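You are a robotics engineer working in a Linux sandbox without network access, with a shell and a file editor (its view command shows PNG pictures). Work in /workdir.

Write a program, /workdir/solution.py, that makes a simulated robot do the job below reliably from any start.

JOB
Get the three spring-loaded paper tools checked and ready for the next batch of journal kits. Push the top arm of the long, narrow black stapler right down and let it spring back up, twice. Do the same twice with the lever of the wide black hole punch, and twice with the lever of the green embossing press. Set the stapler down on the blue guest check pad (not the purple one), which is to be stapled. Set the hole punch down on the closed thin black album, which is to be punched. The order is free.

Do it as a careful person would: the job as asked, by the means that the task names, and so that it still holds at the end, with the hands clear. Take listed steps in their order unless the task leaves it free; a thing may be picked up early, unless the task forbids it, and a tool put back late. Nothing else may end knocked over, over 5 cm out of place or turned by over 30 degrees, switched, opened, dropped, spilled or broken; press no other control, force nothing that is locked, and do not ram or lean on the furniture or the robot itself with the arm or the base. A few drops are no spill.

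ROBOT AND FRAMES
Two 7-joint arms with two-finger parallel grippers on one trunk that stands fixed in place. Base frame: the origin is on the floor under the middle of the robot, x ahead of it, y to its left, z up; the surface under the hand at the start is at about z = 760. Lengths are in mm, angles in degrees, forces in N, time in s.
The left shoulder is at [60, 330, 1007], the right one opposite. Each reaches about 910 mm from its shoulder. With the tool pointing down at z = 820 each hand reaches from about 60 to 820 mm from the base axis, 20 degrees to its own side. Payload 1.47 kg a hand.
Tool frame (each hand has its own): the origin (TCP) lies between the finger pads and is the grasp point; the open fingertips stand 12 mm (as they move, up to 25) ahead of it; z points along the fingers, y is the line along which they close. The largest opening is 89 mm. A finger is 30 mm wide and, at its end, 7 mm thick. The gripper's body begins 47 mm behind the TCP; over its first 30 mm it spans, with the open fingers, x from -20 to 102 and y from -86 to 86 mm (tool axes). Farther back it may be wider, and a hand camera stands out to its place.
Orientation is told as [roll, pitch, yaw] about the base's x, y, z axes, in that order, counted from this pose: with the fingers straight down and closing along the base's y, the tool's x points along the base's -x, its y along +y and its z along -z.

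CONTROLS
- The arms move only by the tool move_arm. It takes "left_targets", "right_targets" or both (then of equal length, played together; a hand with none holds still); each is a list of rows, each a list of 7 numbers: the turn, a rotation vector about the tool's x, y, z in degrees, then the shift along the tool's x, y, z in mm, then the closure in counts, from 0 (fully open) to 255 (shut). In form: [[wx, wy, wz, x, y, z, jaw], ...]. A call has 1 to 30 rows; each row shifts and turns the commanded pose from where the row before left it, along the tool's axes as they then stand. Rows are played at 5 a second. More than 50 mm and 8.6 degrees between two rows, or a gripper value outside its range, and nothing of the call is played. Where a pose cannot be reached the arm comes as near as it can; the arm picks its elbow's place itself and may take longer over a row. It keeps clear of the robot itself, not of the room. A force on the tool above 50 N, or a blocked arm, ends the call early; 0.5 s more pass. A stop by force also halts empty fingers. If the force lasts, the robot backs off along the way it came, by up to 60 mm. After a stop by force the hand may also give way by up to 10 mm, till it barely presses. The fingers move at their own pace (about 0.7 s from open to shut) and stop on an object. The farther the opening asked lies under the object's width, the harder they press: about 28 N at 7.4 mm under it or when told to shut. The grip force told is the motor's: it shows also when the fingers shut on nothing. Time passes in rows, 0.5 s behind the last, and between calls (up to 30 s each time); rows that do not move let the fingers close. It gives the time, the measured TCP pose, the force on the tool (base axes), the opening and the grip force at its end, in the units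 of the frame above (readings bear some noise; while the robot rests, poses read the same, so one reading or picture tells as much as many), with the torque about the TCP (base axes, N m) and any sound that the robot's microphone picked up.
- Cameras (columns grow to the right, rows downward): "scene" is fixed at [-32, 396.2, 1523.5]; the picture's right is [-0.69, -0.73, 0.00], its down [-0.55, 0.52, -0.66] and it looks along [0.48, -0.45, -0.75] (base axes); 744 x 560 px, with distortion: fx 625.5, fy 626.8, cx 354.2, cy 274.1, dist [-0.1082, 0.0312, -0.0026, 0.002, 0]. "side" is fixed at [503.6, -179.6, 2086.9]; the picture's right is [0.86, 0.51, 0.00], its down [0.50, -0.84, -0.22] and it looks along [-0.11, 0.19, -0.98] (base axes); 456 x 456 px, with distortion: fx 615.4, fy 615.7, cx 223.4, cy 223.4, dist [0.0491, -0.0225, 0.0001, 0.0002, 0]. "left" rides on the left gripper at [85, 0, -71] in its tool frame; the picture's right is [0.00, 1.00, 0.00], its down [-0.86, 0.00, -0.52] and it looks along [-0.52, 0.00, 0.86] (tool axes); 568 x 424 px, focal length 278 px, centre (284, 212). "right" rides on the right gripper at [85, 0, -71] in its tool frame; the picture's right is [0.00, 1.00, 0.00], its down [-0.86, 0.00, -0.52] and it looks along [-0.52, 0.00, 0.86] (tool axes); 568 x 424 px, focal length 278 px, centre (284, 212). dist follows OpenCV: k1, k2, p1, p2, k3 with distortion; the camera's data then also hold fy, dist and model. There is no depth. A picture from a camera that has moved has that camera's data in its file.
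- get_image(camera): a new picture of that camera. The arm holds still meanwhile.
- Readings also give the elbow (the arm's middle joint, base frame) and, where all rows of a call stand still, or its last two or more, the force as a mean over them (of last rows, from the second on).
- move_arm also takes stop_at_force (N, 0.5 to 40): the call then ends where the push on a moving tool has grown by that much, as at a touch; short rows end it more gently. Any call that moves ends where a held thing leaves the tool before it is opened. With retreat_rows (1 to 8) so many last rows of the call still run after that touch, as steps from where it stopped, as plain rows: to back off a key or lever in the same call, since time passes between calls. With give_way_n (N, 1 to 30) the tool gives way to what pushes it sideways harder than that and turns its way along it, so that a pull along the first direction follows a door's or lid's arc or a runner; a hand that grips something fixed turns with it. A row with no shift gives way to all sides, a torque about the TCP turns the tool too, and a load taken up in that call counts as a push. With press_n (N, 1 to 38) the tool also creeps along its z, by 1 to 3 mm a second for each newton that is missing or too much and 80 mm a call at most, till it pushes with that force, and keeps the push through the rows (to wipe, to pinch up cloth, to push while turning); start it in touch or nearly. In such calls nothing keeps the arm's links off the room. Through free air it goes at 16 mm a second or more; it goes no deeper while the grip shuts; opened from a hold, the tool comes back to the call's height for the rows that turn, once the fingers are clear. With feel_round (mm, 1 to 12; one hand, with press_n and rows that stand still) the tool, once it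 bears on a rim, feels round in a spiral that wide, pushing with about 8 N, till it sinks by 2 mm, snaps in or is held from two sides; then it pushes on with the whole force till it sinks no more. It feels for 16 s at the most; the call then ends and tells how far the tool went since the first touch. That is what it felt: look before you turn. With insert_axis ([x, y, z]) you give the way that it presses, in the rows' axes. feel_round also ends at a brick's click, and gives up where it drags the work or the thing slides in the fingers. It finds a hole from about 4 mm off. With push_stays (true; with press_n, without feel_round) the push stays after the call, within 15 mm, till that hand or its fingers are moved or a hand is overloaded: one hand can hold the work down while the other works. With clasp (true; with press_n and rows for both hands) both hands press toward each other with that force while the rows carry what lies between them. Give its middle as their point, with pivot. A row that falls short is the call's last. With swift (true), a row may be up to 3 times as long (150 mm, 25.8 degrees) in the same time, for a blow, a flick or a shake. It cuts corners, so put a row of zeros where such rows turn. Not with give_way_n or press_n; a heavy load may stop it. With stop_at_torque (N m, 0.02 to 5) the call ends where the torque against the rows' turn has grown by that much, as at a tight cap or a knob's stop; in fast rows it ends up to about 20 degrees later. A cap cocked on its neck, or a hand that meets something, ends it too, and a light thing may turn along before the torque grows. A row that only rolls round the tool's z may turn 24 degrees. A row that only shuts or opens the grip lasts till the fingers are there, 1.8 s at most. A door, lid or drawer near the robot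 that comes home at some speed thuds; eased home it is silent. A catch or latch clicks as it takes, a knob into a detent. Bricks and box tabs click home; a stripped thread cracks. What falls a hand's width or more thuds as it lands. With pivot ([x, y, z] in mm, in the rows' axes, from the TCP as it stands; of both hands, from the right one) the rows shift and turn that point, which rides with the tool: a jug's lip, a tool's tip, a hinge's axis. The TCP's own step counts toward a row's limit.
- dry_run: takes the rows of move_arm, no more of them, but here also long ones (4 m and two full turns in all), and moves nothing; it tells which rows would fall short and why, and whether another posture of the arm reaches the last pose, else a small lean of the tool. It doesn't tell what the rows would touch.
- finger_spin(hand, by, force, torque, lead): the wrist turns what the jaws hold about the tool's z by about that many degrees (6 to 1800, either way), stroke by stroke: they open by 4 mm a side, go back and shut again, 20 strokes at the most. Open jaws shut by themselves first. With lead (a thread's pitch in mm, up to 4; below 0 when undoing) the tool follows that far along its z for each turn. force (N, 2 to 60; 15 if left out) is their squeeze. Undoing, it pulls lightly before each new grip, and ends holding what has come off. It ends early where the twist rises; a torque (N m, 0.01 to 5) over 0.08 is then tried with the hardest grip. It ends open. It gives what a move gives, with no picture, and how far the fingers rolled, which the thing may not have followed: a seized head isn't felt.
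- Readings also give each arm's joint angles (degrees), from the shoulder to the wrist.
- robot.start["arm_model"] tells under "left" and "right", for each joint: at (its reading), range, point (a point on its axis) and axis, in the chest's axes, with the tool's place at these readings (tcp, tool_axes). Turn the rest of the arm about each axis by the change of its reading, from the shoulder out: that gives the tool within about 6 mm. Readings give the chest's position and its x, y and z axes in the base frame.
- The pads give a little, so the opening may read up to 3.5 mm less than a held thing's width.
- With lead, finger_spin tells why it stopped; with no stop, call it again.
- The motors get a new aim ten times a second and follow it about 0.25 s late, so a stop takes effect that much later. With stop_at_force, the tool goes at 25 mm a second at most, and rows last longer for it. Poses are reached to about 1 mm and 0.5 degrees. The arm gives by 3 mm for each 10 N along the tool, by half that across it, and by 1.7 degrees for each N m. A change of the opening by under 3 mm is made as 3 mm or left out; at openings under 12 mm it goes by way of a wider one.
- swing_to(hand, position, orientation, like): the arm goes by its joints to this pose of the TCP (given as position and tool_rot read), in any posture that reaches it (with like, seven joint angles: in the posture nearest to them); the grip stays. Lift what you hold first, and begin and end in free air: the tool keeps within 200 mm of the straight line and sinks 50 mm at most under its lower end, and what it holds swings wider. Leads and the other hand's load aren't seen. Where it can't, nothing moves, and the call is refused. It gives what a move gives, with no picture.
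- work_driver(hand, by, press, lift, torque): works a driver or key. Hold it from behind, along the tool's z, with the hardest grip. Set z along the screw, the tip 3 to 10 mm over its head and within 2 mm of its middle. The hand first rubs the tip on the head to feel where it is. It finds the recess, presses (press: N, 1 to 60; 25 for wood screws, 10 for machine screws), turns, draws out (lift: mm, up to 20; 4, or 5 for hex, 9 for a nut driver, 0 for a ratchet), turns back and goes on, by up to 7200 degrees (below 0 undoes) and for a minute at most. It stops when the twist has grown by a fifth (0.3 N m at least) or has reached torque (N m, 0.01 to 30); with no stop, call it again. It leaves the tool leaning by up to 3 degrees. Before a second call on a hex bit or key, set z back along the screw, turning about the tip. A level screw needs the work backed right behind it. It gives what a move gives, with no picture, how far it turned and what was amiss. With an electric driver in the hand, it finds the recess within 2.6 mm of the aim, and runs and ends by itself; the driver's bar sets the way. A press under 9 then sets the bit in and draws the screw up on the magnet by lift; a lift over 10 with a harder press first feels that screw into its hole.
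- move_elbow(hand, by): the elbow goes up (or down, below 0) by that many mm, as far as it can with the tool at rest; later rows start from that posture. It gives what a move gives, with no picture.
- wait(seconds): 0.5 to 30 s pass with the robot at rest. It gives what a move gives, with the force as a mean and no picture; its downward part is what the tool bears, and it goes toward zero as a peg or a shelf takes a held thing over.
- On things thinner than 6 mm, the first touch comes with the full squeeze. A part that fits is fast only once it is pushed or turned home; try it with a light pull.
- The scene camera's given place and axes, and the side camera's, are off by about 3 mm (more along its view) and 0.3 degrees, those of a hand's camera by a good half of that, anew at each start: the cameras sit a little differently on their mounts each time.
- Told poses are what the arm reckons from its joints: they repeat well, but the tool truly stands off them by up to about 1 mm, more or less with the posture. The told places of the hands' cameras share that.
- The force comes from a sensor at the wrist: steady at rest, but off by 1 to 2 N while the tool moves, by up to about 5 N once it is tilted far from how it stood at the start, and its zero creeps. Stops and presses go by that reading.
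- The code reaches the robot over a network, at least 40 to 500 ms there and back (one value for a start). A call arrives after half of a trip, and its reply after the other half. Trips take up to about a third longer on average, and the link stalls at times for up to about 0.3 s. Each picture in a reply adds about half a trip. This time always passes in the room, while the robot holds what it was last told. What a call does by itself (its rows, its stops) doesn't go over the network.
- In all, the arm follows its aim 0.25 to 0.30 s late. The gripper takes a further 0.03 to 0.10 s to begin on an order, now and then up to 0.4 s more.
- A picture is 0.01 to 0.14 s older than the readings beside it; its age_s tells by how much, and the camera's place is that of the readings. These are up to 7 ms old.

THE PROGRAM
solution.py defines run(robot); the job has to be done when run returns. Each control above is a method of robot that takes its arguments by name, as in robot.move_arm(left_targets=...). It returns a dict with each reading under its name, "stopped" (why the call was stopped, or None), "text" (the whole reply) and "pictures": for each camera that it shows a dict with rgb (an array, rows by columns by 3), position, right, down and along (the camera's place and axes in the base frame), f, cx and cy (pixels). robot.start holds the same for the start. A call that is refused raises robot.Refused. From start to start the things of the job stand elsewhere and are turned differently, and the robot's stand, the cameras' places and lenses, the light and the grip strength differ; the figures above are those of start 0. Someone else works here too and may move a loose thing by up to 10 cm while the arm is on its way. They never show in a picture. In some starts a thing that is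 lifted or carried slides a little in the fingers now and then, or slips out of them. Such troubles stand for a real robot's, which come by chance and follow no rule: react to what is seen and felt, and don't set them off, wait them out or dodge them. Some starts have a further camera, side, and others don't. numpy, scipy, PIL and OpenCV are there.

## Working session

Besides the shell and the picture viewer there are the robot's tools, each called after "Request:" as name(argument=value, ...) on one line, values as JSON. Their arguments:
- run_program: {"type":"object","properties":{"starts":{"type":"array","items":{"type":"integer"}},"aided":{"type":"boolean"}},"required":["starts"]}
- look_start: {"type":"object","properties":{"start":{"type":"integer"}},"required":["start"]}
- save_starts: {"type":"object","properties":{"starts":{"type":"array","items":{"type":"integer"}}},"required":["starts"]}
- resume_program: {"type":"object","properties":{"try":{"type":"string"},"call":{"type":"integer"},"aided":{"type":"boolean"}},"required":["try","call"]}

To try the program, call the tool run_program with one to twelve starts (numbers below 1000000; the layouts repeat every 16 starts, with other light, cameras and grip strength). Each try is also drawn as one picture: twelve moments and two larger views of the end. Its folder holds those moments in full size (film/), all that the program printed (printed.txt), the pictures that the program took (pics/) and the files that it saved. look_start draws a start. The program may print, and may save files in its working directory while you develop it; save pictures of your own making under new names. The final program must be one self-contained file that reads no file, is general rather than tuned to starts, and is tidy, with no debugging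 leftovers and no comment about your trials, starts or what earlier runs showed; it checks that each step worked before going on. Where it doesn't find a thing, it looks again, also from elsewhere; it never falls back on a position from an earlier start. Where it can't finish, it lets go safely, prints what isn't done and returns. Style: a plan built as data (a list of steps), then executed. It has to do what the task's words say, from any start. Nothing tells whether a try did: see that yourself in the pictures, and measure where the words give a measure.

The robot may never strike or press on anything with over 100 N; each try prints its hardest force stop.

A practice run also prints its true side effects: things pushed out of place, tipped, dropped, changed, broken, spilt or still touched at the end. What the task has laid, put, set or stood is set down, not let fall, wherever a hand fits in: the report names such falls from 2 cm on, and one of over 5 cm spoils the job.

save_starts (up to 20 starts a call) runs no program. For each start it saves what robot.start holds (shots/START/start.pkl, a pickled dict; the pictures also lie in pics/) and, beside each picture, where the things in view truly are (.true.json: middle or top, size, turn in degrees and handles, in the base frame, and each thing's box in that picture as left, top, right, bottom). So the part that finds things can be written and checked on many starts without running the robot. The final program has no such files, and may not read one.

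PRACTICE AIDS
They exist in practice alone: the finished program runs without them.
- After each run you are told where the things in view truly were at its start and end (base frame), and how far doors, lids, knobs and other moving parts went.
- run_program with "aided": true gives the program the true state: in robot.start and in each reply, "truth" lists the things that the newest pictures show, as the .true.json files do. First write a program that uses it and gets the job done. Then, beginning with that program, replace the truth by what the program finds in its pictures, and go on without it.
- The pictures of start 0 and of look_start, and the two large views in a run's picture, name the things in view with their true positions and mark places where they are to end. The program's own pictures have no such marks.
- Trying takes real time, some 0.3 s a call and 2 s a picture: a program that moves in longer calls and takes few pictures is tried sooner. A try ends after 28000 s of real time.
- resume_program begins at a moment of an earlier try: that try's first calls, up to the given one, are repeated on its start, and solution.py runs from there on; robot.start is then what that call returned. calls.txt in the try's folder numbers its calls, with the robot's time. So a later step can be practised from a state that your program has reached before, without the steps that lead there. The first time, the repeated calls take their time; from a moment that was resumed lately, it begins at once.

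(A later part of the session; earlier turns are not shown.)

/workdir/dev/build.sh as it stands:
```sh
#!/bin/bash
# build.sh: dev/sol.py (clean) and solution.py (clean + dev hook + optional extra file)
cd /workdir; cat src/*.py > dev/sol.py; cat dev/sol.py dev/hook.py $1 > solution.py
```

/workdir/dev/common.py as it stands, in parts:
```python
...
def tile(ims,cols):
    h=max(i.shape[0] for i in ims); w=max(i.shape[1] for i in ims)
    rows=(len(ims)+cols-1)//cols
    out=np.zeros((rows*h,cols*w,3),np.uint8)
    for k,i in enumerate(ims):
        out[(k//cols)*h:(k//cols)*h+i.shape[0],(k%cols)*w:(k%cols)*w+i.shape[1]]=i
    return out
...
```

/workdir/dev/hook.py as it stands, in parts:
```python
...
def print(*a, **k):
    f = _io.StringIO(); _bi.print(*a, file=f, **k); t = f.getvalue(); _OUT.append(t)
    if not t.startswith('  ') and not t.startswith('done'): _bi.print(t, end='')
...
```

View /workdir/runs/019_start106/film.png

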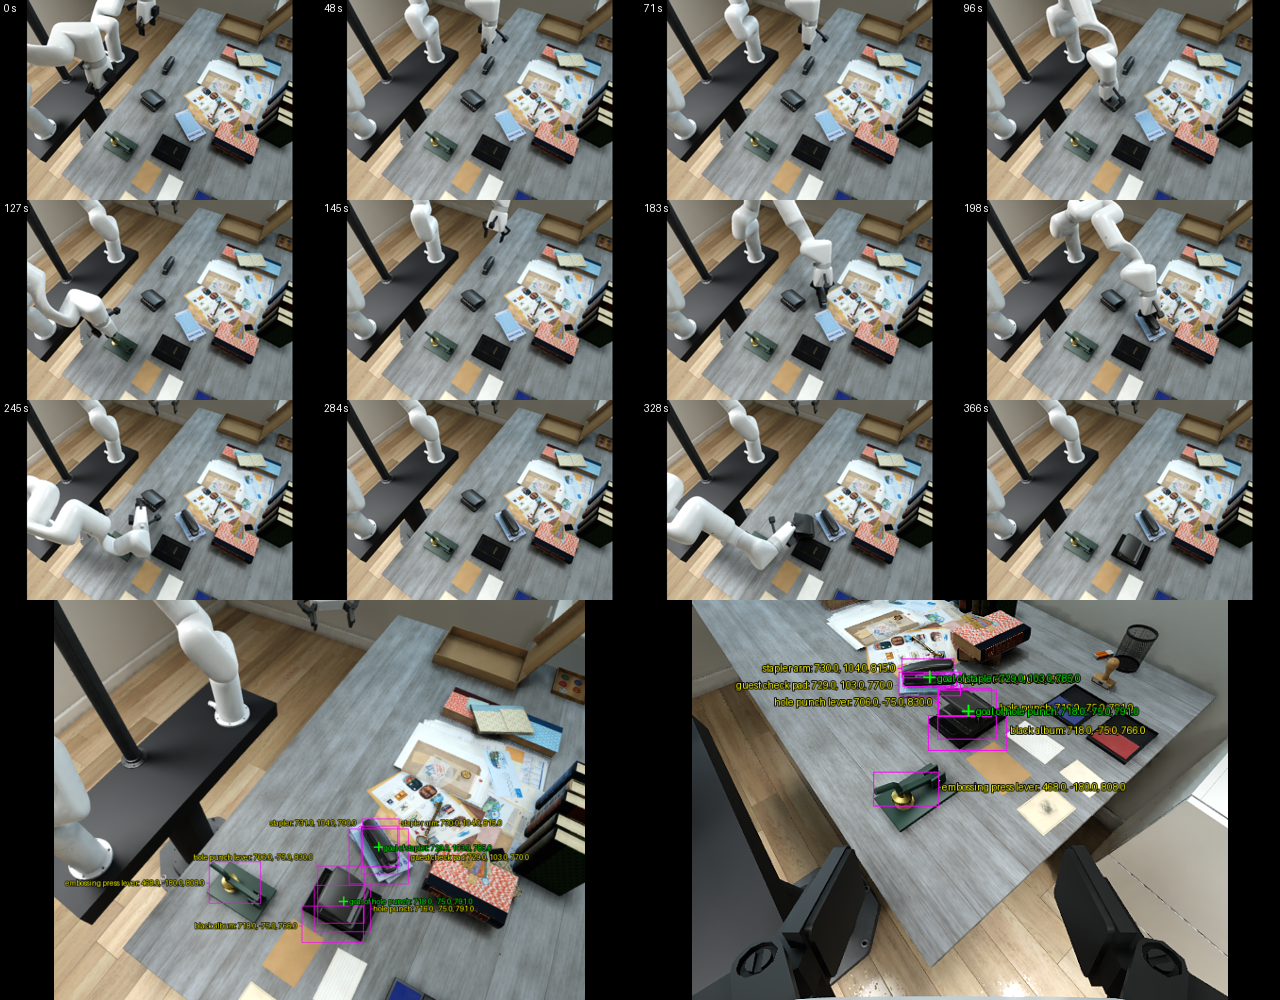

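View /workdir/runs/019_start107/film.png

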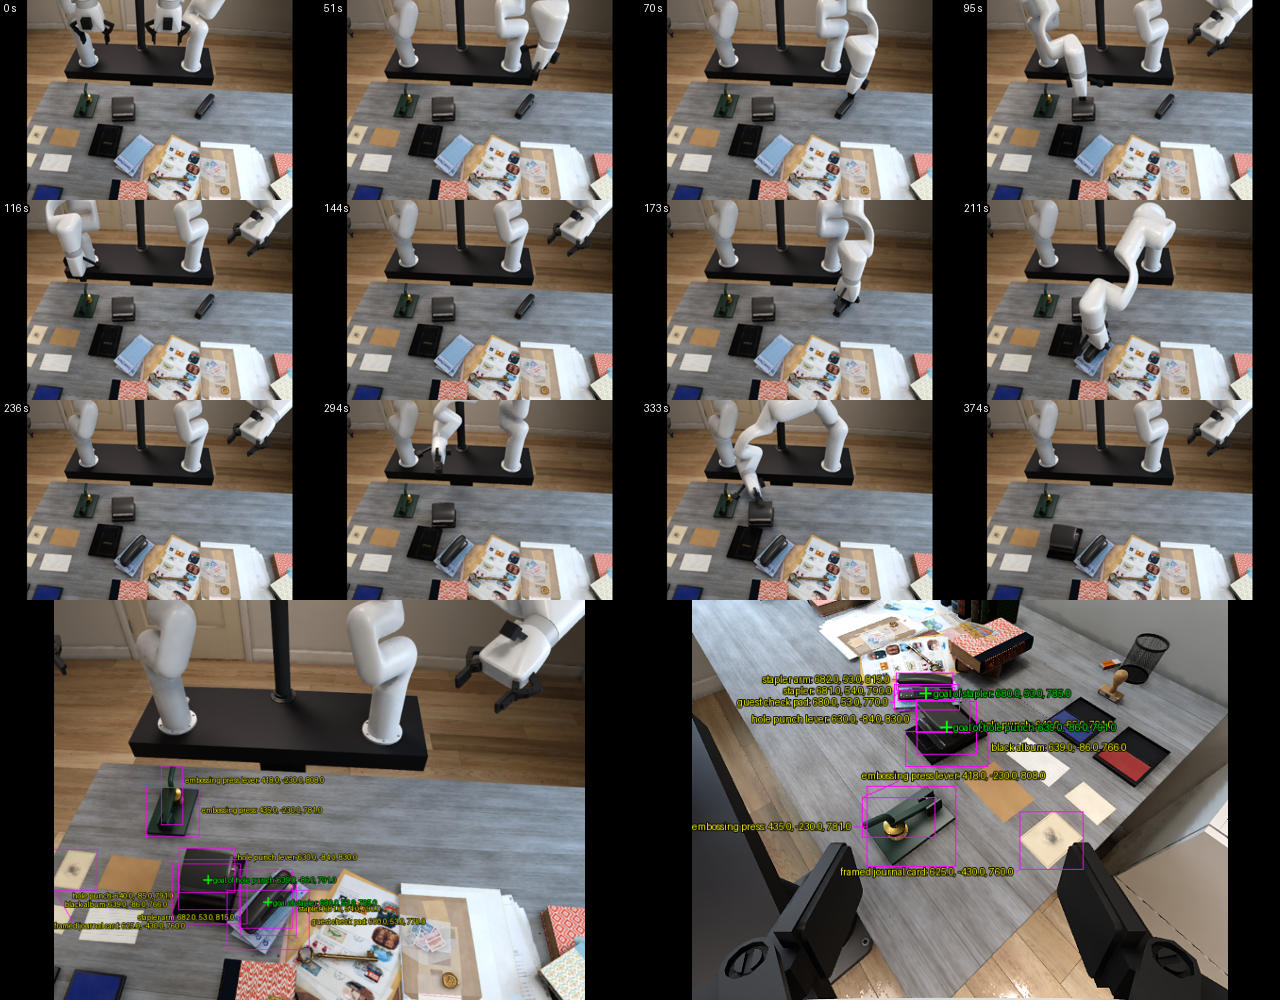

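```bash
cd /workdir/runs/019_start106; ls; ls pics | wc -l; sed -n '95,217p' calls.txt | cut -c1-170
```

```text
calls.txt
film
film.png
pics
printed.txt
solution.py
188
95 186.0 s get_image
96 186.2 s get_image
97 186.3 s get_image
98 186.5 s get_image
99 186.7 s get_image
100 190.2 s move_arm
101 190.3 s get_image
102 193.1 s move_arm
103 193.1 s get_image
104 195.9 s move_arm
105 196.0 s get_image
106 198.1 s move_arm
107 198.2 s get_image
108 198.3 s get_image
109 198.5 s get_image
110 198.7 s get_image
111 198.8 s get_image
112 201.4 s move_arm
113 202.8 s move_arm
114 204.3 s move_arm
115 205.7 s move_arm
116 208.2 s move_arm
117 212.4 s move_arm
118 213.9 s move_arm
119 216.3 s swing_to
120 217.8 s move_arm
121 217.8 s get_image
122 218.0 s get_image
123 218.2 s get_image
124 218.4 s get_image
125 228.2 s swing_to
126 230.6 s move_arm
127 230.7 s get_image
128 231.2 s dry_run
129 232.4 s move_arm
130 232.5 s get_image
131 236.3 s move_arm
132 236.4 s get_image
133 238.3 s move_arm
134 241.4 s move_arm
135 244.9 s move_arm
136 246.8 s move_arm
137 249.3 s swing_to
138 251.2 s move_arm
139 251.3 s get_image
140 251.5 s get_image
141 251.6 s get_image
142 251.8 s get_image
143 261.1 s swing_to
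144 263.6 s move_arm
145 263.7 s get_image
146 264.1 s dry_run
147 265.3 s move_arm
148 265.4 s get_image
149 269.2 s move_arm
150 269.3 s get_image
151 271.1 s move_arm
152 274.3 s move_arm
153 277.8 s move_arm
154 279.6 s move_arm
155 282.1 s swing_to
156 283.7 s move_arm
157 283.8 s get_image
158 284.0 s get_image
159 284.1 s get_image
160 284.3 s get_image
161 296.5 s swing_to
162 298.1 s move_arm
163 298.2 s get_image
164 298.6 s dry_run
165 299.9 s move_arm
166 300.0 s get_image
167 303.6 s move_arm
168 303.7 s get_image
169 305.5 s move_arm
170 308.3 s move_arm
171 310.0 s move_arm
172 310.1 s get_image
173 312.3 s move_arm
174 312.4 s get_image
175 314.7 s move_arm
176 314.8 s get_image
177 317.3 s move_arm
178 317.4 s get_image
179 319.9 s move_arm
180 320.0 s get_image
181 322.6 s move_arm
182 322.6 s get_image
183 325.1 s move_arm
184 325.2 s get_image
185 327.8 s move_arm
186 327.9 s get_image
187 328.0 s get_image
188 328.2 s get_image
189 328.4 s get_image
190 328.5 s get_image
191 331.6 s move_arm
192 331.6 s get_image
193 334.2 s move_arm
194 334.3 s get_image
195 336.8 s move_arm
196 336.9 s get_image
197 338.9 s move_arm
198 339.0 s get_image
199 339.2 s get_image
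200 339.3 s get_image
201 339.5 s get_image
202 339.7 s get_image
203 342.1 s move_arm
204 343.6 s move_arm
205 345.0 s move_arm
206 346.5 s move_arm
207 347.9 s move_arm
208 349.4 s move_arm
209 351.9 s move_arm
210 355.4 s move_arm
211 357.3 s move_arm
212 362.8 s swing_to
213 364.9 s move_arm
214 365.0 s get_image
215 365.2 s get_image
216 365.3 s get_image
217 365.5 s get_image
```

```bash
cd /workdir; cat dev/hook.py; cat dev/common.py | head -60; ls runs/019_start106/film; ls runs/019_start106/pics | sed -n '95,135p' | tr '\n' ' '; echo; sed -n '118,175p' runs/019_start107/calls.txt | tr '\n' ';'; ls runs/019_start107/pics | grep png | tr '\n' ' '
```

```text
# ================= dev hook (not part of the final file)
import pickle as _pk, time as _tm
np.set_printoptions(precision=1, suppress=True, linewidth=200)
_LOG = []; _T = {}; _OUT = []
import builtins as _bi, io as _io
def print(*a, **k):
    f = _io.StringIO(); _bi.print(*a, file=f, **k); t = f.getvalue(); _OUT.append(t)
    if not t.startswith('  ') and not t.startswith('done'): _bi.print(t, end='')
def _note(rep):
    for t in rep.get('truth', None) or []:
        n = t['name']
        if n == 'guest check pad':
            if t['centre'][2] < 768: continue
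            n = 'blue guest check pad'
        _T[n] = t
def _held(rep, h):
    out = ' '.join(l for l in rep['text'].splitlines() if 'sound' in l.lower() or 'heard' in l.lower())
    if rep[h+'_position'][2] < 900 and rep[h+'_width'] > 1:
        c = [t for t in rep.get('truth', None) or [] if t['name'] in ('stapler', 'hole punch') and np.linalg.norm(np.subtract(t['centre'], rep[h+'_position'])) < 110]
        for t in c: out += f" | {t['name'][:2]} {np.array(t['centre'])} y{t['yaw']:.0f} t{t['tilt']} f{t['foot_top_z'][0]:.0f}"
    return out
class _Spy:
    def __init__(s, r): s.r = r; s.start = r.start; s.Refused = r.Refused; s.last = r.start; _note(r.start)
    def __getattr__(s, name):
        f = getattr(s.r, name)
        def g(**kw):
            try: rep = f(**kw)
            except s.r.Refused as e:
                print('  REFUSED', name, e); raise
            _note(rep)
            if name == 'get_image':
                c = kw['camera']; rd = {k: v for k, v in s.last.items() if k not in ('pictures', 'truth', 'arm_model')}
                _LOG.append((c, rep['pictures'][c], rd, dict(_T)))
            elif name == 'dry_run':
                if 'every row' not in rep['text']: print('  DRY', rep['text'][:400])
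            else:
                s.last = rep
                h = kw.get('hand') or ('left' if 'left_targets' in kw else 'right')
                print(f"  {rep['time_s']:6.1f} {name[:5]} {h[0]} n={len(kw.get(h+'_targets', []))} p={np.array(rep[h+'_position'])} F={np.array(rep[h+'_ft_force'])} T={rep[h+'_wrist_torque']} w={rep[h+'_width']}", np.array(rep[h+'_joint angles']).round() if name == 'swing_to' else '', rep['stopped'] or '', _held(rep, h))
            return rep
        return g
_search = search
def search(thing, views, area, z, *a, **k):
    r = _search(thing, views, area, z, *a, **k)
    t = _T.get(thing.name)
    r = sorted(r, key=lambda q: -q.score)
    if r:
        b = r[0]; p = b.place
        others = [q.score for q in r if q.place.distance(p) > 12 or abs(wrap(q.place.yaw - p.yaw, thing.period)) > 10]
        err = f"err {p.x-t['centre'][0]:.1f},{p.y-t['centre'][1]:.1f},{wrap(p.yaw-t['yaw'],thing.period):.1f}" if t else ''
        print(f"  see#{len(_LOG)} {thing.name[:9]} v{len(views)} ({p.x:.0f},{p.y:.0f},{p.z:.0f},{p.yaw:.0f}) {b.score:.2f}/{max(others+[0]):.2f} {err}")
    else: print('  see', thing.name, 'none')
    return r
_run = run
def run(robot):
    try:
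        spy = _Spy(robot); _run(spy)
    finally:
        open('dev.txt', 'w').write(''.join(_OUT))
        _pk.dump(({k: v for k, v in robot.start.items() if k != 'pictures'}, _LOG), open('log.pkl', 'wb'))
_has_slid = Transfer.has_slid
def has_slid(self):
    r = _has_slid(self)
    c, p, rd, T = _LOG[-1]
    print(f"  hold#{len(_LOG)} {View(p, robot_parts(self.cell.models, self.cell.reading, c)).edge_maps('dark', self.load.play)[self.hold[1]].mean():.2f}")
    return r
Transfer.has_slid = has_slid
import pickle, json, glob, os, numpy as np, cv2
def load(s):
    d=pickle.load(open(f'/workdir/shots/{s}/start.pkl','rb'))
    T={}
    for f in sorted(glob.glob(f'/workdir/shots/{s}/pics/*.true.json')):
        for t in json.load(open(f))['things']:
            T.setdefault(t['name'],t)
    return d,T
def save(name,rgb):
    cv2.imwrite(f'/workdir/view/{name}.png',np.ascontiguousarray(rgb[...,::-1]))
def tile(ims,cols):
    h=max(i.shape[0] for i in ims); w=max(i.shape[1] for i in ims)
    rows=(len(ims)+cols-1)//cols
    out=np.zeros((rows*h,cols*w,3),np.uint8)
    for k,i in enumerate(ims):
        out[(k//cols)*h:(k//cols)*h+i.shape[0],(k%cols)*w:(k%cols)*w+i.shape[1]]=i
    return out
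def project(p,X):
    d=np.asarray(X,float)-p['position']
    z=d@p['along']; x=d@p['right']/z; y=d@p['down']/z
    if 'dist' in p:
        k1,k2,p1,p2,k3=p['dist']; r2=x*x+y*y; g=1+k1*r2+k2*r2**2+k3*r2**3
        x,y=x*g+2*p1*x*y+p2*(r2+2*x*x),y*g+p1*(r2+2*y*y)+2*p2*x*y
    return np.stack([p['f']*x+p['cx'],p.get('fy',p['f'])*y+p['cy']],-1)
def Rz(a):
    c,s=np.cos(np.radians(a)),np.sin(np.radians(a)); return np.array([[c,-s,0],[s,c,0],[0,0,1]])
def rect(p,O,U,V,ur,vr,sc=5,gamma=.6,grid=10):
    u=np.arange(ur[0],ur[1],1/sc); v=np.arange(vr[1],vr[0],-1/sc)
    X=np.asarray(O)+u[None,:,None]*np.asarray(U)+v[:,None,None]*np.asarray(V)
    m=project(p,X).astype(np.float32)
    im=cv2.remap(p['rgb'],m[...,0],m[...,1],cv2.INTER_CUBIC)
    im=(255*(im/255.)**gamma).astype(np.uint8)
    if grid:
      for a in range(int(np.ceil(ur[0]/grid))*grid,ur[1],grid):
        for b in range(int(np.ceil(vr[0]/grid))*grid,vr[1],grid):
            cv2.circle(im,(int((a-ur[0])*sc),int((vr[1]-b)*sc)),2 if a*b==0 else 1,(255,0,0) if a*b==0 else (0,255,0),-1)
        if a%20==0: cv2.putText(im,str(a),(int((a-ur[0])*sc)-8,12),0,.4,(255,255,0),1)
      for b in range(int(np.ceil(vr[0]/grid))*grid,vr[1],grid):
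        cv2.putText(im,str(b),(0,int((vr[1]-b)*sc)+4),0,.4,(255,255,0),1)
    return im
def truth_places(s):
    import sol
    out={}
    for f in sorted(glob.glob(f'/workdir/shots/{s}/pics/*.true.json')):
        for t in json.load(open(f))['things']:
            n=t['name']
            if n=='guest check pad':
                if t['centre'][2]<768: continue
                n='blue guest check pad'
            for th in sol.THINGS:
                if th.name==n: out[n]=sol.Place(t['centre'][0],t['centre'][1],760+th.rests_at,t['yaw'])
    return out
def overlay(view,rgb,thing,place,zoom=3,half=110):
    c=view.project(place.origin+[0,0,25]); r=int(half*view.pixels_per_mm(place.origin))
    z=zoom*100/(2*r)
    M=np.array([[z,0,-(c[0]-r)*z],[0,z,-(c[1]-r)*z]])
    im=(rgb*(0.6+0.4*view.clear[...,None])).astype(np.uint8)
    im=cv2.warpAffine(im,M,(zoom*100,zoom*100),flags=cv2.INTER_CUBIC); im=(255*(im/255.)**.7).astype(np.uint8)
    for tint,parts in thing.looks:
        P,px,n=view.outline(parts,place,5/z)
00_0s.png
01_48s.png
02_71s.png
03_96s.png
04_127s.png
05_145s.png
06_183s.png
07_198s.png
08_245s.png
09_284s.png
10_328s.png
11_366s.png
131_left.json 131_left.png 132_side.json 132_side.png 143_scene.json 143_scene.png 144_right.json 144_right.png 145_left.json 145_left.png 146_side.json 146_side.png 150_right.json 150_right.png 153_right.json 153_right.png 155_right.json 155_right.png 163_scene.json 163_scene.png 164_right.json 164_right.png 165_left.json 165_left.png 166_side.json 166_side.png 169_right.json 169_right.png 173_right.json 173_right.png 175_right.json 175_right.png 183_scene.json 183_scene.png 184_right.json 184_right.png 185_left.json 185_left.png 186_side.json 186_side.png 189_right.json 
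118 236.2 s move_arm;119 236.5 s get_image;120 236.9 s get_image;121 237.3 s get_image;122 237.7 s get_image;123 247.4 s swing_to;124 249.1 s move_arm;125 249.3 s get_image;126 250.1 s dry_run;127 251.5 s move_arm;128 251.8 s get_image;129 255.7 s move_arm;130 255.9 s get_image;131 257.9 s move_arm;132 260.9 s move_arm;133 262.7 s move_arm;134 263.0 s get_image;135 265.4 s move_arm;136 265.7 s get_image;137 267.9 s move_arm;138 269.5 s move_arm;139 271.1 s move_arm;140 272.7 s move_arm;141 274.3 s move_arm;142 275.9 s move_arm;143 277.5 s move_arm;144 279.1 s move_arm;145 280.6 s move_arm;146 282.2 s move_arm;147 283.8 s move_arm;148 285.4 s move_arm;149 287.8 s move_arm;150 291.4 s move_arm;151 293.5 s move_arm;152 297.6 s swing_to;153 299.4 s move_arm;154 299.7 s get_image;155 300.1 s get_image;156 300.5 s get_image;157 300.9 s get_image;158 310.8 s swing_to;159 312.6 s move_arm;160 312.9 s get_image;161 313.6 s dry_run;162 315.0 s move_arm;163 315.2 s get_image;164 319.3 s move_arm;165 319.5 s get_image;166 321.6 s move_arm;167 324.6 s move_arm;168 326.4 s move_arm;169 326.7 s get_image;170 329.1 s move_arm;171 329.4 s get_image;172 331.9 s move_arm;173 332.2 s get_image;174 332.6 s get_image;175 333.1 s get_image;000_left.png 000_right.png 000_scene.png 000_side.png 004_left.png 005_right.png 009_scene.png 010_right.png 011_left.png 012_side.png 016_left.png 020_left.png 025_left.png 037_right.png 040_right.png 046_right.png 056_right.png 060_right.png 065_right.png 074_scene.png 075_right.png 076_left.png 077_side.png 081_left.png 084_left.png 086_left.png 091_left.png 093_left.png 096_left.png 098_left.png 100_left.png 103_left.png 105_left.png 107_left.png 110_left.png 112_left.png 114_left.png 115_scene.png 116_right.png 117_left.png 118_side.png 120_left.png 122_left.png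 125_left.png 127_left.png 128_scene.png 129_right.png 130_left.png 131_side.png 142_scene.png 143_right.png 144_left.png 145_side.png 149_left.png 152_left.png 154_left.png 159_left.png 161_left.png 181_scene.png 182_right.png 183_left.png 184_side.png 187_left.png 190_left.png 193_left.png 197_left.png 199_left.png 201_left.png 202_scene.png 203_right.png 204_left.png 205_side.png 207_left.png 209_left.png 211_left.png 213_left.png 214_scene.png 215_right.png 216_left.png 217_side.png 230_scene.png 231_right.png 232_left.png 233_side.png 
```

```bash
cd /workdir; cp solution.py final_v1.py; dev/build.sh; cat > dev/tile_pics.py <<'E'
import sys, cv2, numpy as np
run=sys.argv[1]; ims=[cv2.imread(f'/workdir/runs/{run}/pics/{n}.png') for n in sys.argv[2:]]
sys.path.insert(0,'/workdir/dev'); from common import tile
cv2.imwrite('/workdir/view/t.png',tile([(255*(i/255.)**.7).astype(np.uint8) for i in ims],3))
E
python dev/tile_pics.py 019_start106 150_right 153_right 155_right 175_right 189_right 194_right 2>&1 | tail -1; ls runs/019_start106/pics | grep -E '^(18|19|20)[0-9]_right.png'
```

```text
TypeError: unsupported operand type(s) for /: 'NoneType' and 'float'
184_right.png
189_right.png
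193_right.png
195_right.png
199_right.png
201_right.png
203_right.png
206_right.png
208_right.png
```

Request:
run_program(starts=[106,107], aided=true)

```text
start 106: the program ran to its end; ended at 288 s after 181 calls; force stops 0; side effects: none; picture: runs/020_start106/film.png
truly, at the start (base frame, mm): stapler arm middle [437.0, 422.0, 801.0], turned to -0.0 degrees (shut 0.0, open 9.0); hole punch lever middle [485.0, 124.0, 818.0], turned to -0.0 degrees (shut 0.0, open 16.0); embossing press lever middle [468.0, -180.0, 808.0], turned to -13.0 degrees (shut -13.0, open 0.0); stapler middle [437.0, 421.0, 776.0], turned 95.0 degrees; guest check pad middle [730.0, 103.0, 771.0], turned -126.0 degrees; hole punch middle [487.0, 134.0, 779.0], turned -13.0 degrees; black album middle [718.0, -75.0, 766.0], turned 92.0 degrees; embossing press middle [485.0, -180.0, 781.0], turned -90.0 degrees; black album cover middle [718.0, -72.0, 771.0], turned to -0.0 degrees (shut 0.0, open 178.0)
truly, at the end (base frame, mm): stapler arm middle [728.0, 104.0, 815.0], turned to -0.0 degrees (shut 0.0, open 9.0); hole punch lever middle [708.0, -76.0, 830.0], turned to -0.0 degrees (shut 0.0, open 16.0); embossing press lever middle [468.0, -180.0, 808.0], turned to -13.0 degrees (shut -13.0, open 0.0); stapler middle [729.0, 104.0, 790.0], turned 145.0 degrees; guest check pad middle [728.0, 105.0, 770.0], turned -126.0 degrees; hole punch middle [718.0, -76.0, 791.0], turned -87.0 degrees; black album middle [718.0, -75.0, 766.0], turned 92.0 degrees
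truly, parts that move: stapler arm turns from 0 (shut) to 9 (open) degrees: -0 at the start, -0 to 9 on the way, -0 at the end; hole punch lever turns from 0 (shut) to 16 (open) degrees: -0 at the start, -0 to 16 on the way, -0 at the end; embossing press lever turns from -13 (shut) to 0 (open) degrees: -13 at the start, -13 to 0 on the way, -13 at the end; black album cover turns from 0 (shut) to 178 (open) degrees: -0 at the start, -0 to -0 on the way, -0 at the end; top check of the blue pad turns from 0 (shut) to 170 (open) degrees: -0 at the start, -0 to -0 on the way, -0 at the end; top check of the purple pad turns from 0 (shut) to 170 (open) degrees: -0 at the start, -0 to -0 on the way, -0 at the end

start 107: the program ran to its end; ended at 306 s after 171 calls; force stops 0; side effects: none; picture: runs/020_start107/film.png
truly, at the start (base frame, mm): stapler arm middle [413.0, 377.0, 801.0], turned to -0.0 degrees (shut 0.0, open 9.0); hole punch lever middle [455.0, -29.0, 818.0], turned to -0.0 degrees (shut 0.0, open 16.0); embossing press lever middle [418.0, -230.0, 808.0], turned to -13.0 degrees (shut -13.0, open 0.0); stapler middle [412.0, 378.0, 776.0], turned -35.0 degrees; guest check pad middle [680.0, 53.0, 771.0], turned -126.0 degrees; hole punch middle [465.0, -28.0, 779.0], turned -83.0 degrees; black album middle [626.0, -84.0, 766.0], turned 88.0 degrees; embossing press middle [435.0, -230.0, 781.0], turned -90.0 degrees; black album cover middle [626.0, -81.0, 771.0], turned to -0.0 degrees (shut 0.0, open 178.0)
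truly, at the end (base frame, mm): stapler arm middle [680.0, 51.0, 815.0], turned to -0.0 degrees (shut 0.0, open 9.0); hole punch lever middle [618.0, -82.0, 830.0], turned to -0.0 degrees (shut 0.0, open 16.0); embossing press lever middle [418.0, -230.0, 808.0], turned to -13.0 degrees (shut -13.0, open 0.0); stapler middle [679.0, 53.0, 790.0], turned -36.0 degrees; guest check pad middle [680.0, 52.0, 770.0], turned -126.0 degrees; hole punch middle [628.0, -82.0, 791.0], turned -92.0 degrees; black album middle [626.0, -84.0, 766.0], turned 88.0 degrees; embossing press middle [435.0, -230.0, 781.0], turned -90.0 degrees; framed journal card middle [625.0, -430.0, 760.0], turned -2.0 degrees
truly, parts that move: stapler arm turns from 0 (shut) to 9 (open) degrees: -0 at the start, -0 to 9 on the way, -0 at the end; hole punch lever turns from 0 (shut) to 16 (open) degrees: -0 at the start, -0 to 16 on the way, -0 at the end; embossing press lever turns from -13 (shut) to 0 (open) degrees: -13 at the start, -13 to 0 on the way, -13 at the end; black album cover turns from 0 (shut) to 178 (open) degrees: -0 at the start, -0 to -0 on the way, -0 at the end; top check of the blue pad turns from 0 (shut) to 170 (open) degrees: -0 at the start, -0 to -0 on the way, -0 at the end; top check of the purple pad turns from 0 (shut) to 170 (open) degrees: -0 at the start, -0 to -0 on the way, -0 at the end
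```

```bash
cd /workdir; python dev/tile_pics.py 019_start106 150_right 153_right 155_right 175_right 193_right 195_right; cat > solution.py <<'E'
def run(robot):
    s=robot.start
    for k in ('time_s','stopped','left_position','left_tool_rot','left_ft_force','left_wrist_torque','left_width','right_position','right_tool_rot','right_ft_force','right_wrist_torque','right_width'):
        print(k, s.get(k))
    r=robot.wait(seconds=1.0)
    for h in ('left','right'): print(h, r[h+'_position'], r[h+'_ft_force'], r[h+'_wrist_torque'], r[h+'_width'], r[h+'_joint angles'])
    for c in ('scene','side','left','right'):
        r=robot.get_image(camera=c)
        for t in r.get('truth') or []:
            if t['name'] in ('hole punch','black album','hole punch lever'): print(c, {k:t[k] for k in ('name','centre','yaw','tilt','foot_top_z') if k in t})
E
```

```text
(no output)
```

Request:
resume_program(try="019_start106", call=134, aided=true)

```text
start 106: the program ran to its end; ended at 244 s after 5 calls; force stops 0; side effects: none; picture: runs/021_start106/film.png
truly, at the start (base frame, mm): stapler arm middle [437.0, 422.0, 801.0], turned to -0.0 degrees (shut 0.0, open 9.0); hole punch lever middle [485.0, 124.0, 818.0], turned to -0.0 degrees (shut 0.0, open 16.0); embossing press lever middle [468.0, -180.0, 808.0], turned to -13.0 degrees (shut -13.0, open 0.0); stapler middle [437.0, 421.0, 776.0], turned 95.0 degrees; guest check pad middle [730.0, 103.0, 771.0], turned -126.0 degrees; hole punch middle [487.0, 134.0, 779.0], turned -13.0 degrees; black album middle [718.0, -75.0, 766.0], turned 92.0 degrees; embossing press middle [485.0, -180.0, 781.0], turned -90.0 degrees; black album cover middle [718.0, -72.0, 771.0], turned to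 -0.0 degrees (shut 0.0, open 178.0)
truly, at the end (base frame, mm): stapler arm middle [730.0, 104.0, 815.0], turned to -0.0 degrees (shut 0.0, open 9.0); hole punch lever middle [485.0, 124.0, 818.0], turned to -0.0 degrees (shut 0.0, open 16.0); embossing press lever middle [468.0, -180.0, 808.0], turned to -13.0 degrees (shut -13.0, open 0.0); stapler middle [731.0, 104.0, 790.0], turned 144.0 degrees; guest check pad middle [729.0, 103.0, 770.0], turned -126.0 degrees; hole punch middle [488.0, 135.0, 779.0], turned -13.0 degrees; black album middle [718.0, -75.0, 766.0], turned 92.0 degrees; top check of the blue pad middle [725.0, 106.0, 774.0], turned to -0.0 degrees (shut 0.0, open 170.0); top check of the purple pad middle [733.0, 107.0, 767.0], turned to -0.0 degrees (shut 0.0, open 170.0); guest check pad middle [738.0, 105.0, 764.0], turned -115.0 degrees; embossing press middle [485.0, -180.0, 781.0], turned -90.0 degrees; black album cover middle [718.0, -72.0, 771.0], turned to -0.0 degrees (shut 0.0, open 178.0); sleigh envelope middle [704.0, 326.0, 765.0], turned -113.0 degrees; teddy bear envelope middle [743.0, 318.0, 766.0], turned -113.0 degrees; coffee dyed paper middle [790.0, 253.0, 763.0], turned -90.0 degrees; cactus envelope middle [778.0, 305.0, 766.0], turned -114.0 degrees
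truly, parts that move: stapler arm turns from 0 (shut) to 9 (open) degrees: -0 at the start, -0 to 9 on the way, -0 at the end; hole punch lever turns from 0 (shut) to 16 (open) degrees: -0 at the start, -0 to 16 on the way, -0 at the end; embossing press lever turns from -13 (shut) to 0 (open) degrees: -13 at the start, -13 to 0 on the way, -13 at the end; black album cover turns from 0 (shut) to 178 (open) degrees: -0 at the start, -0 to -0 on the way, -0 at the end; top check of the blue pad turns from 0 (shut) to 170 (open) degrees: -0 at the start, -0 to -0 on the way, -0 at the end; top check of the purple pad turns from 0 (shut) to 170 (open) degrees: -0 at the start, -0 to -0 on the way, -0 at the end
time_s 241.4
stopped stopped in row 2 (right hand): the force on the tool changed by as much as was asked; the commanded pose now lies on the row's line, as far along as the tool got
left_position [380.0, 449.9, 1129.7]
left_tool_rot [0.1, 62.0, 129.9]
left_ft_force [-0.5, -0.4, -0.3]
left_wrist_torque [0.0, -0.07, 0.08]
left_width 88.5
right_position [477.7, 101.6, 829.0]
right_tool_rot [-81.0, -10.9, -144.2]
right_ft_force [0.2, -0.7, -0.2]
right_wrist_torque [0.07, 0.02, -0.06]
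right_width 32.3
left [380.0, 449.9, 1129.7] [-0.5, -0.5, -0.3] [0.0, -0.06, 0.08] 88.5 [-46.6, -26.8, -10.0, 132.8, 54.4, 94.5, -111.1]
right [477.7, 101.5, 829.0] [-0.1, -0.6, -0.4] [0.07, 0.03, -0.07] 32.3 [15.5, 57.5, 10.2, 80.6, 66.1, 88.4, -36.3]
scene {'name': 'hole punch lever', 'centre': [485.0, 124.0, 818.0]}
scene {'name': 'hole punch', 'centre': [488.0, 135.0, 779.0], 'yaw': -13.0, 'tilt': 0, 'foot_top_z': [760.0, 798.0]}
scene {'name': 'black album', 'centre': [718.0, -75.0, 766.0], 'yaw': 92.0, 'tilt': 0, 'foot_top_z': [760.0, 772.0]}
side {'name': 'hole punch lever', 'centre': [485.0, 124.0, 818.0]}
side {'name': 'hole punch', 'centre': [488.0, 135.0, 779.0], 'yaw': -13.0, 'tilt': 0, 'foot_top_z': [760.0, 798.0]}
side {'name': 'black album', 'centre': [718.0, -75.0, 766.0], 'yaw': 92.0, 'tilt': 0, 'foot_top_z': [760.0, 772.0]}
left {'name': 'hole punch lever', 'centre': [485.0, 124.0, 818.0]}
left {'name': 'hole punch', 'centre': [488.0, 135.0, 779.0], 'yaw': -13.0, 'tilt': 0, 'foot_top_z': [760.0, 798.0]}
left {'name': 'black album', 'centre': [718.0, -75.0, 766.0], 'yaw': 92.0, 'tilt': 0, 'foot_top_z': [760.0, 772.0]}
right {'name': 'hole punch lever', 'centre': [485.0, 124.0, 818.0]}
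right {'name': 'hole punch', 'centre': [488.0, 135.0, 779.0], 'yaw': -13.0, 'tilt': 0, 'foot_top_z': [760.0, 798.0]}
right {'name': 'black album', 'centre': [718.0, -75.0, 766.0], 'yaw': 92.0, 'tilt': 0, 'foot_top_z': [760.0, 772.0]}
```

Request:
resume_program(try="019_start106", call=133, aided=true)

```text
start 106: the program ran to its end; ended at 241 s after 5 calls; force stops 0; side effects: none; picture: runs/022_start106/film.png
truly, at the start (base frame, mm): stapler arm middle [437.0, 422.0, 801.0], turned to -0.0 degrees (shut 0.0, open 9.0); hole punch lever middle [485.0, 124.0, 818.0], turned to -0.0 degrees (shut 0.0, open 16.0); embossing press lever middle [468.0, -180.0, 808.0], turned to -13.0 degrees (shut -13.0, open 0.0); stapler middle [437.0, 421.0, 776.0], turned 95.0 degrees; guest check pad middle [730.0, 103.0, 771.0], turned -126.0 degrees; hole punch middle [487.0, 134.0, 779.0], turned -13.0 degrees; black album middle [718.0, -75.0, 766.0], turned 92.0 degrees; embossing press middle [485.0, -180.0, 781.0], turned -90.0 degrees; black album cover middle [718.0, -72.0, 771.0], turned to -0.0 degrees (shut 0.0, open 178.0)
truly, at the end (base frame, mm): stapler arm middle [730.0, 104.0, 815.0], turned to -0.0 degrees (shut 0.0, open 9.0); hole punch lever middle [485.0, 124.0, 818.0], turned to -0.0 degrees (shut 0.0, open 16.0); embossing press lever middle [468.0, -180.0, 808.0], turned to -13.0 degrees (shut -13.0, open 0.0); stapler middle [731.0, 104.0, 790.0], turned 144.0 degrees; guest check pad middle [729.0, 103.0, 770.0], turned -126.0 degrees; hole punch middle [488.0, 134.0, 779.0], turned -13.0 degrees; black album middle [718.0, -75.0, 766.0], turned 92.0 degrees; embossing press middle [485.0, -180.0,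 781.0], turned -90.0 degrees; top check of the blue pad middle [725.0, 106.0, 774.0], turned to -0.0 degrees (shut 0.0, open 170.0); top check of the purple pad middle [733.0, 107.0, 767.0], turned to -0.0 degrees (shut 0.0, open 170.0); guest check pad middle [738.0, 105.0, 764.0], turned -115.0 degrees; black album cover middle [718.0, -72.0, 771.0], turned to -0.0 degrees (shut 0.0, open 178.0); kraft backing card middle [675.0, -235.0, 760.0], turned -92.0 degrees; sleigh envelope middle [704.0, 326.0, 765.0], turned -113.0 degrees; coffee dyed paper middle [790.0, 253.0, 763.0], turned -90.0 degrees; teddy bear envelope middle [743.0, 318.0, 766.0], turned -113.0 degrees
truly, parts that move: stapler arm turns from 0 (shut) to 9 (open) degrees: -0 at the start, -0 to 9 on the way, -0 at the end; hole punch lever turns from 0 (shut) to 16 (open) degrees: -0 at the start, -0 to 16 on the way, -0 at the end; embossing press lever turns from -13 (shut) to 0 (open) degrees: -13 at the start, -13 to 0 on the way, -13 at the end; black album cover turns from 0 (shut) to 178 (open) degrees: -0 at the start, -0 to -0 on the way, -0 at the end; top check of the blue pad turns from 0 (shut) to 170 (open) degrees: -0 at the start, -0 to -0 on the way, -0 at the end; top check of the purple pad turns from 0 (shut) to 170 (open) degrees: -0 at the start, -0 to -0 on the way, -0 at the end
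time_s 238.3
stopped None
left_position [380.0, 449.9, 1129.7]
left_tool_rot [0.1, 62.0, 129.9]
left_ft_force [-0.5, -0.5, -0.2]
left_wrist_torque [0.01, -0.05, 0.08]
left_width 88.5
right_position [465.2, 51.4, 842.1]
right_tool_rot [-81.0, -11.0, -144.2]
right_ft_force [0.0, -0.5, -0.3]
right_wrist_torque [0.06, 0.03, -0.05]
right_width 32.3
left [380.1, 449.9, 1129.7] [-0.6, -0.5, -0.3] [0.0, -0.07, 0.09] 88.5 [-46.6, -26.8, -10.0, 132.8, 54.4, 94.5, -111.1]
right [465.2, 51.4, 842.1] [0.0, -0.5, -0.3] [0.05, 0.02, -0.05] 32.3 [12.0, 50.7, 8.2, 90.1, 64.7, 91.2, -40.1]
scene {'name': 'hole punch lever', 'centre': [485.0, 124.0, 818.0]}
scene {'name': 'hole punch', 'centre': [488.0, 134.0, 779.0], 'yaw': -13.0, 'tilt': 0, 'foot_top_z': [760.0, 798.0]}
scene {'name': 'black album', 'centre': [718.0, -75.0, 766.0], 'yaw': 92.0, 'tilt': 0, 'foot_top_z': [760.0, 772.0]}
side {'name': 'hole punch lever', 'centre': [485.0, 124.0, 818.0]}
side {'name': 'hole punch', 'centre': [488.0, 134.0, 779.0], 'yaw': -13.0, 'tilt': 0, 'foot_top_z': [760.0, 798.0]}
side {'name': 'black album', 'centre': [718.0, -75.0, 766.0], 'yaw': 92.0, 'tilt': 0, 'foot_top_z': [760.0, 772.0]}
left {'name': 'hole punch lever', 'centre': [485.0, 124.0, 818.0]}
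left {'name': 'hole punch', 'centre': [488.0, 134.0, 779.0], 'yaw': -13.0, 'tilt': 0, 'foot_top_z': [760.0, 798.0]}
left {'name': 'black album', 'centre': [718.0, -75.0, 766.0], 'yaw': 92.0, 'tilt': 0, 'foot_top_z': [760.0, 772.0]}
right {'name': 'hole punch lever', 'centre': [485.0, 124.0, 818.0]}
right {'name': 'hole punch', 'centre': [488.0, 134.0, 779.0], 'yaw': -13.0, 'tilt': 0, 'foot_top_z': [760.0, 798.0]}
right {'name': 'black album', 'centre': [718.0, -75.0, 766.0], 'yaw': 92.0, 'tilt': 0, 'foot_top_z': [760.0, 772.0]}
```

Request:
resume_program(try="019_start107", call=137, aided=true)

```text
start 107: the program ran to its end; ended at 271 s after 5 calls; force stops 0; side effects: hole punch lever is still touched; picture: runs/023_start107/film.png
truly, at the start (base frame, mm): stapler arm middle [413.0, 377.0, 801.0], turned to -0.0 degrees (shut 0.0, open 9.0); hole punch lever middle [455.0, -29.0, 818.0], turned to -0.0 degrees (shut 0.0, open 16.0); embossing press lever middle [418.0, -230.0, 808.0], turned to -13.0 degrees (shut -13.0, open 0.0); stapler middle [412.0, 378.0, 776.0], turned -35.0 degrees; guest check pad middle [680.0, 53.0, 771.0], turned -126.0 degrees; hole punch middle [465.0, -28.0, 779.0], turned -83.0 degrees; black album middle [626.0, -84.0, 766.0], turned 88.0 degrees; embossing press middle [435.0, -230.0, 781.0], turned -90.0 degrees; black album cover middle [626.0, -81.0, 771.0], turned to -0.0 degrees (shut 0.0, open 178.0)
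truly, at the end (base frame, mm): stapler arm middle [682.0, 53.0, 815.0], turned to -0.0 degrees (shut 0.0, open 9.0); hole punch lever middle [492.0, -21.0, 835.0], turned to -0.0 degrees (shut 0.0, open 16.0); embossing press lever middle [418.0, -230.0, 808.0], turned to -13.0 degrees (shut -13.0, open 0.0); stapler middle [681.0, 54.0, 790.0], turned -36.0 degrees; guest check pad middle [680.0, 53.0, 770.0], turned -126.0 degrees; hole punch middle [491.0, -22.0, 795.0], turned -84.0 degrees; black album middle [626.0, -84.0, 766.0], turned 88.0 degrees; black album cover middle [626.0, -81.0, 771.0], turned to -0.0 degrees (shut 0.0, open 178.0); embossing press middle [435.0, -230.0, 781.0], turned -90.0 degrees; top check of the blue pad middle [675.0, 56.0, 774.0], turned to -0.0 degrees (shut 0.0, open 170.0); top check of the purple pad middle [683.0, 57.0, 767.0], turned to -0.0 degrees (shut 0.0, open 170.0); guest check pad middle [688.0, 55.0, 764.0], turned -115.0 degrees; kraft backing card middle [625.0, -285.0, 760.0], turned -92.0 degrees; sleigh envelope middle [654.0, 276.0, 765.0], turned -113.0 degrees; coffee dyed paper middle [740.0, 203.0, 763.0], turned -90.0 degrees; teddy bear envelope middle [693.0, 268.0, 766.0], turned -113.0 degrees
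truly, parts that move: stapler arm turns from 0 (shut) to 9 (open) degrees: -0 at the start, -0 to 9 on the way, -0 at the end; hole punch lever turns from 0 (shut) to 16 (open) degrees: -0 at the start, -0 to 16 on the way, -0 at the end; embossing press lever turns from -13 (shut) to 0 (open) degrees: -13 at the start, -13 to 0 on the way, -13 at the end; black album cover turns from 0 (shut) to 178 (open) degrees: -0 at the start, -0 to -0 on the way, -0 at the end; top check of the blue pad turns from 0 (shut) to 170 (open) degrees: -0 at the start, -0 to -0 on the way, -0 at the end; top check of the purple pad turns from 0 (shut) to 170 (open) degrees: -0 at the start, -0 to -0 on the way, -0 at the end
time_s 267.9
stopped stopped in row 3 (left hand): the force on the tool changed by as much as was asked; the commanded pose now lies on the row's line, as far along as the tool got
left_position [443.3, -37.9, 860.4]
left_tool_rot [-75.9, 0.5, 95.9]
left_ft_force [-0.2, 0.6, -6.2]
left_wrist_torque [-0.05, -0.16, -0.12]
left_width 10.5
right_position [379.9, -450.0, 1129.5]
right_tool_rot [-0.4, 61.8, -130.2]
right_ft_force [0.4, 0.8, -0.9]
right_wrist_torque [0.05, -0.05, -0.04]
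right_width 88.7
left [443.6, -37.8, 860.8] [-0.2, 1.2, -6.4] [-0.06, -0.2, -0.19] 10.5 [46.0, 24.9, 21.4, 129.9, -103.9, 77.1, 61.3]
right [379.9, -450.1, 1129.4] [0.4, 0.7, -1.1] [0.07, -0.07, -0.03] 88.7 [-46.3, -26.7, -10.2, 132.7, 54.2, 94.4, -110.9]
scene {'name': 'hole punch lever', 'centre': [492.0, -21.0, 835.0]}
scene {'name': 'hole punch', 'centre': [491.0, -22.0, 795.0], 'yaw': -84.0, 'tilt': 17, 'foot_top_z': [761.0, 829.0]}
scene {'name': 'black album', 'centre': [626.0, -84.0, 766.0], 'yaw': 88.0, 'tilt': 0, 'foot_top_z': [760.0, 772.0]}
side {'name': 'hole punch lever', 'centre': [492.0, -21.0, 835.0]}
side {'name': 'hole punch', 'centre': [491.0, -22.0, 795.0], 'yaw': -84.0, 'tilt': 17, 'foot_top_z': [761.0, 829.0]}
side {'name': 'black album', 'centre': [626.0, -84.0, 766.0], 'yaw': 88.0, 'tilt': 0, 'foot_top_z': [760.0, 772.0]}
left {'name': 'hole punch lever', 'centre': [492.0, -21.0, 835.0]}
left {'name': 'hole punch', 'centre': [491.0, -22.0, 795.0], 'yaw': -84.0, 'tilt': 17, 'foot_top_z': [761.0, 829.0]}
left {'name': 'black album', 'centre': [626.0, -84.0, 766.0], 'yaw': 88.0, 'tilt': 0, 'foot_top_z': [760.0, 772.0]}
right {'name': 'hole punch lever', 'centre': [492.0, -21.0, 835.0]}
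right {'name': 'hole punch', 'centre': [491.0, -22.0, 795.0], 'yaw': -84.0, 'tilt': 17, 'foot_top_z': [761.0, 829.0]}
right {'name': 'black album', 'centre': [626.0, -84.0, 766.0], 'yaw': 88.0, 'tilt': 0, 'foot_top_z': [760.0, 772.0]}
```

View /workdir/view/t.png

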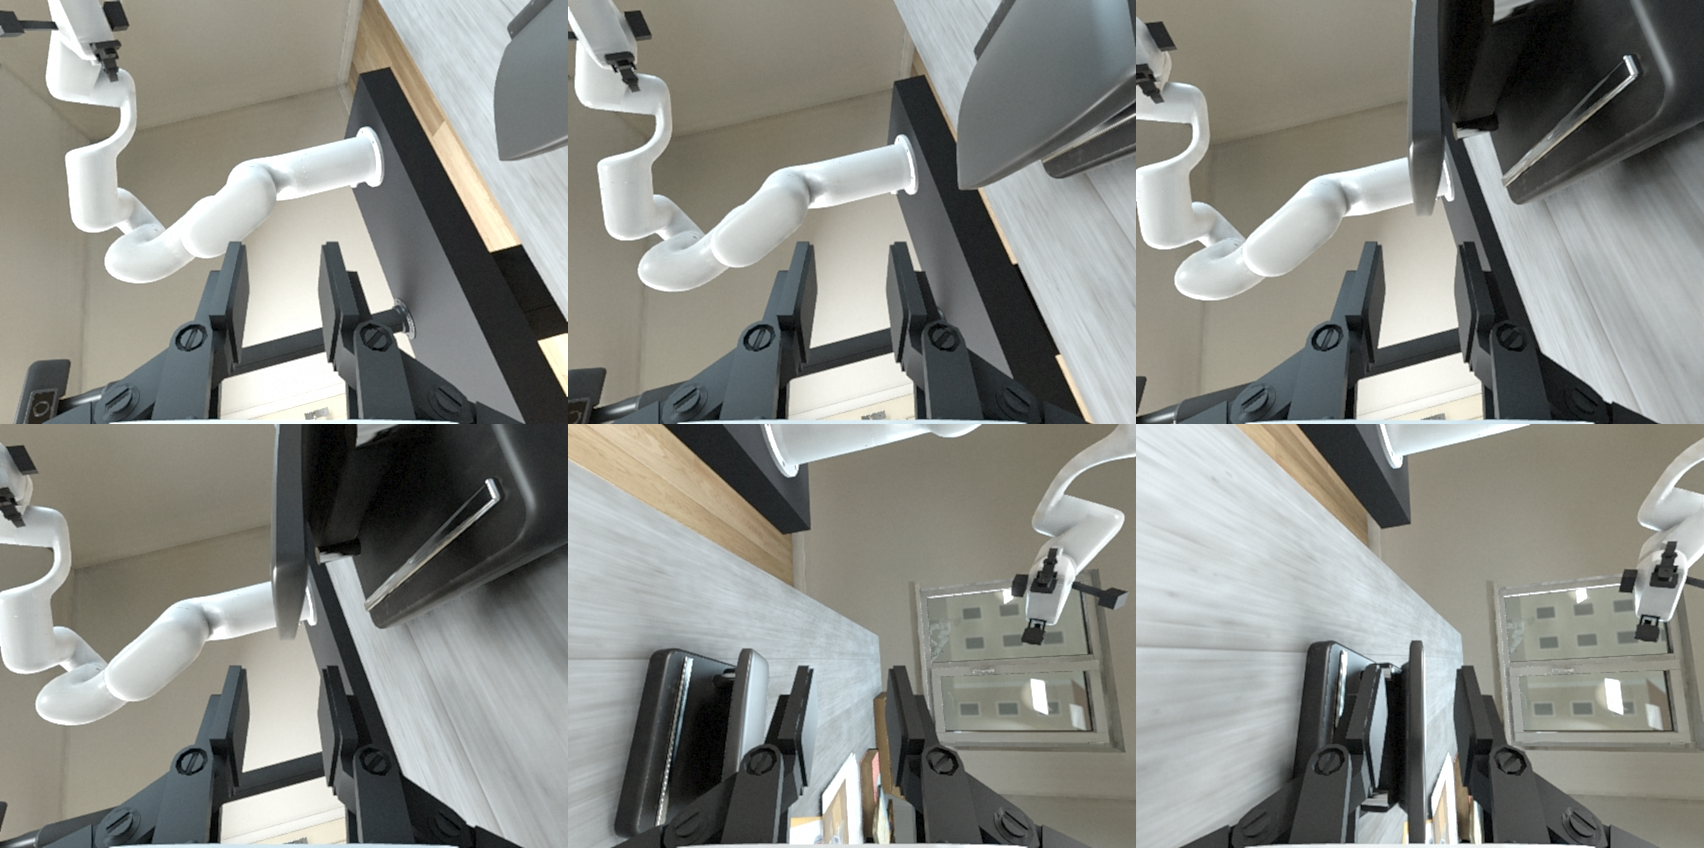

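```bash
cd /workdir; cp final_v1.py solution.py; ls runs/021_start106/pics runs/023_start107/pics
```

```text
runs/021_start106/pics:
162_scene.json
162_scene.png
163_side.json
163_side.png
164_left.json
164_left.png
165_right.json
165_right.png

runs/023_start107/pics:
167_scene.json
167_scene.png
168_side.json
168_side.png
169_left.json
169_left.png
170_right.json
170_right.png
```

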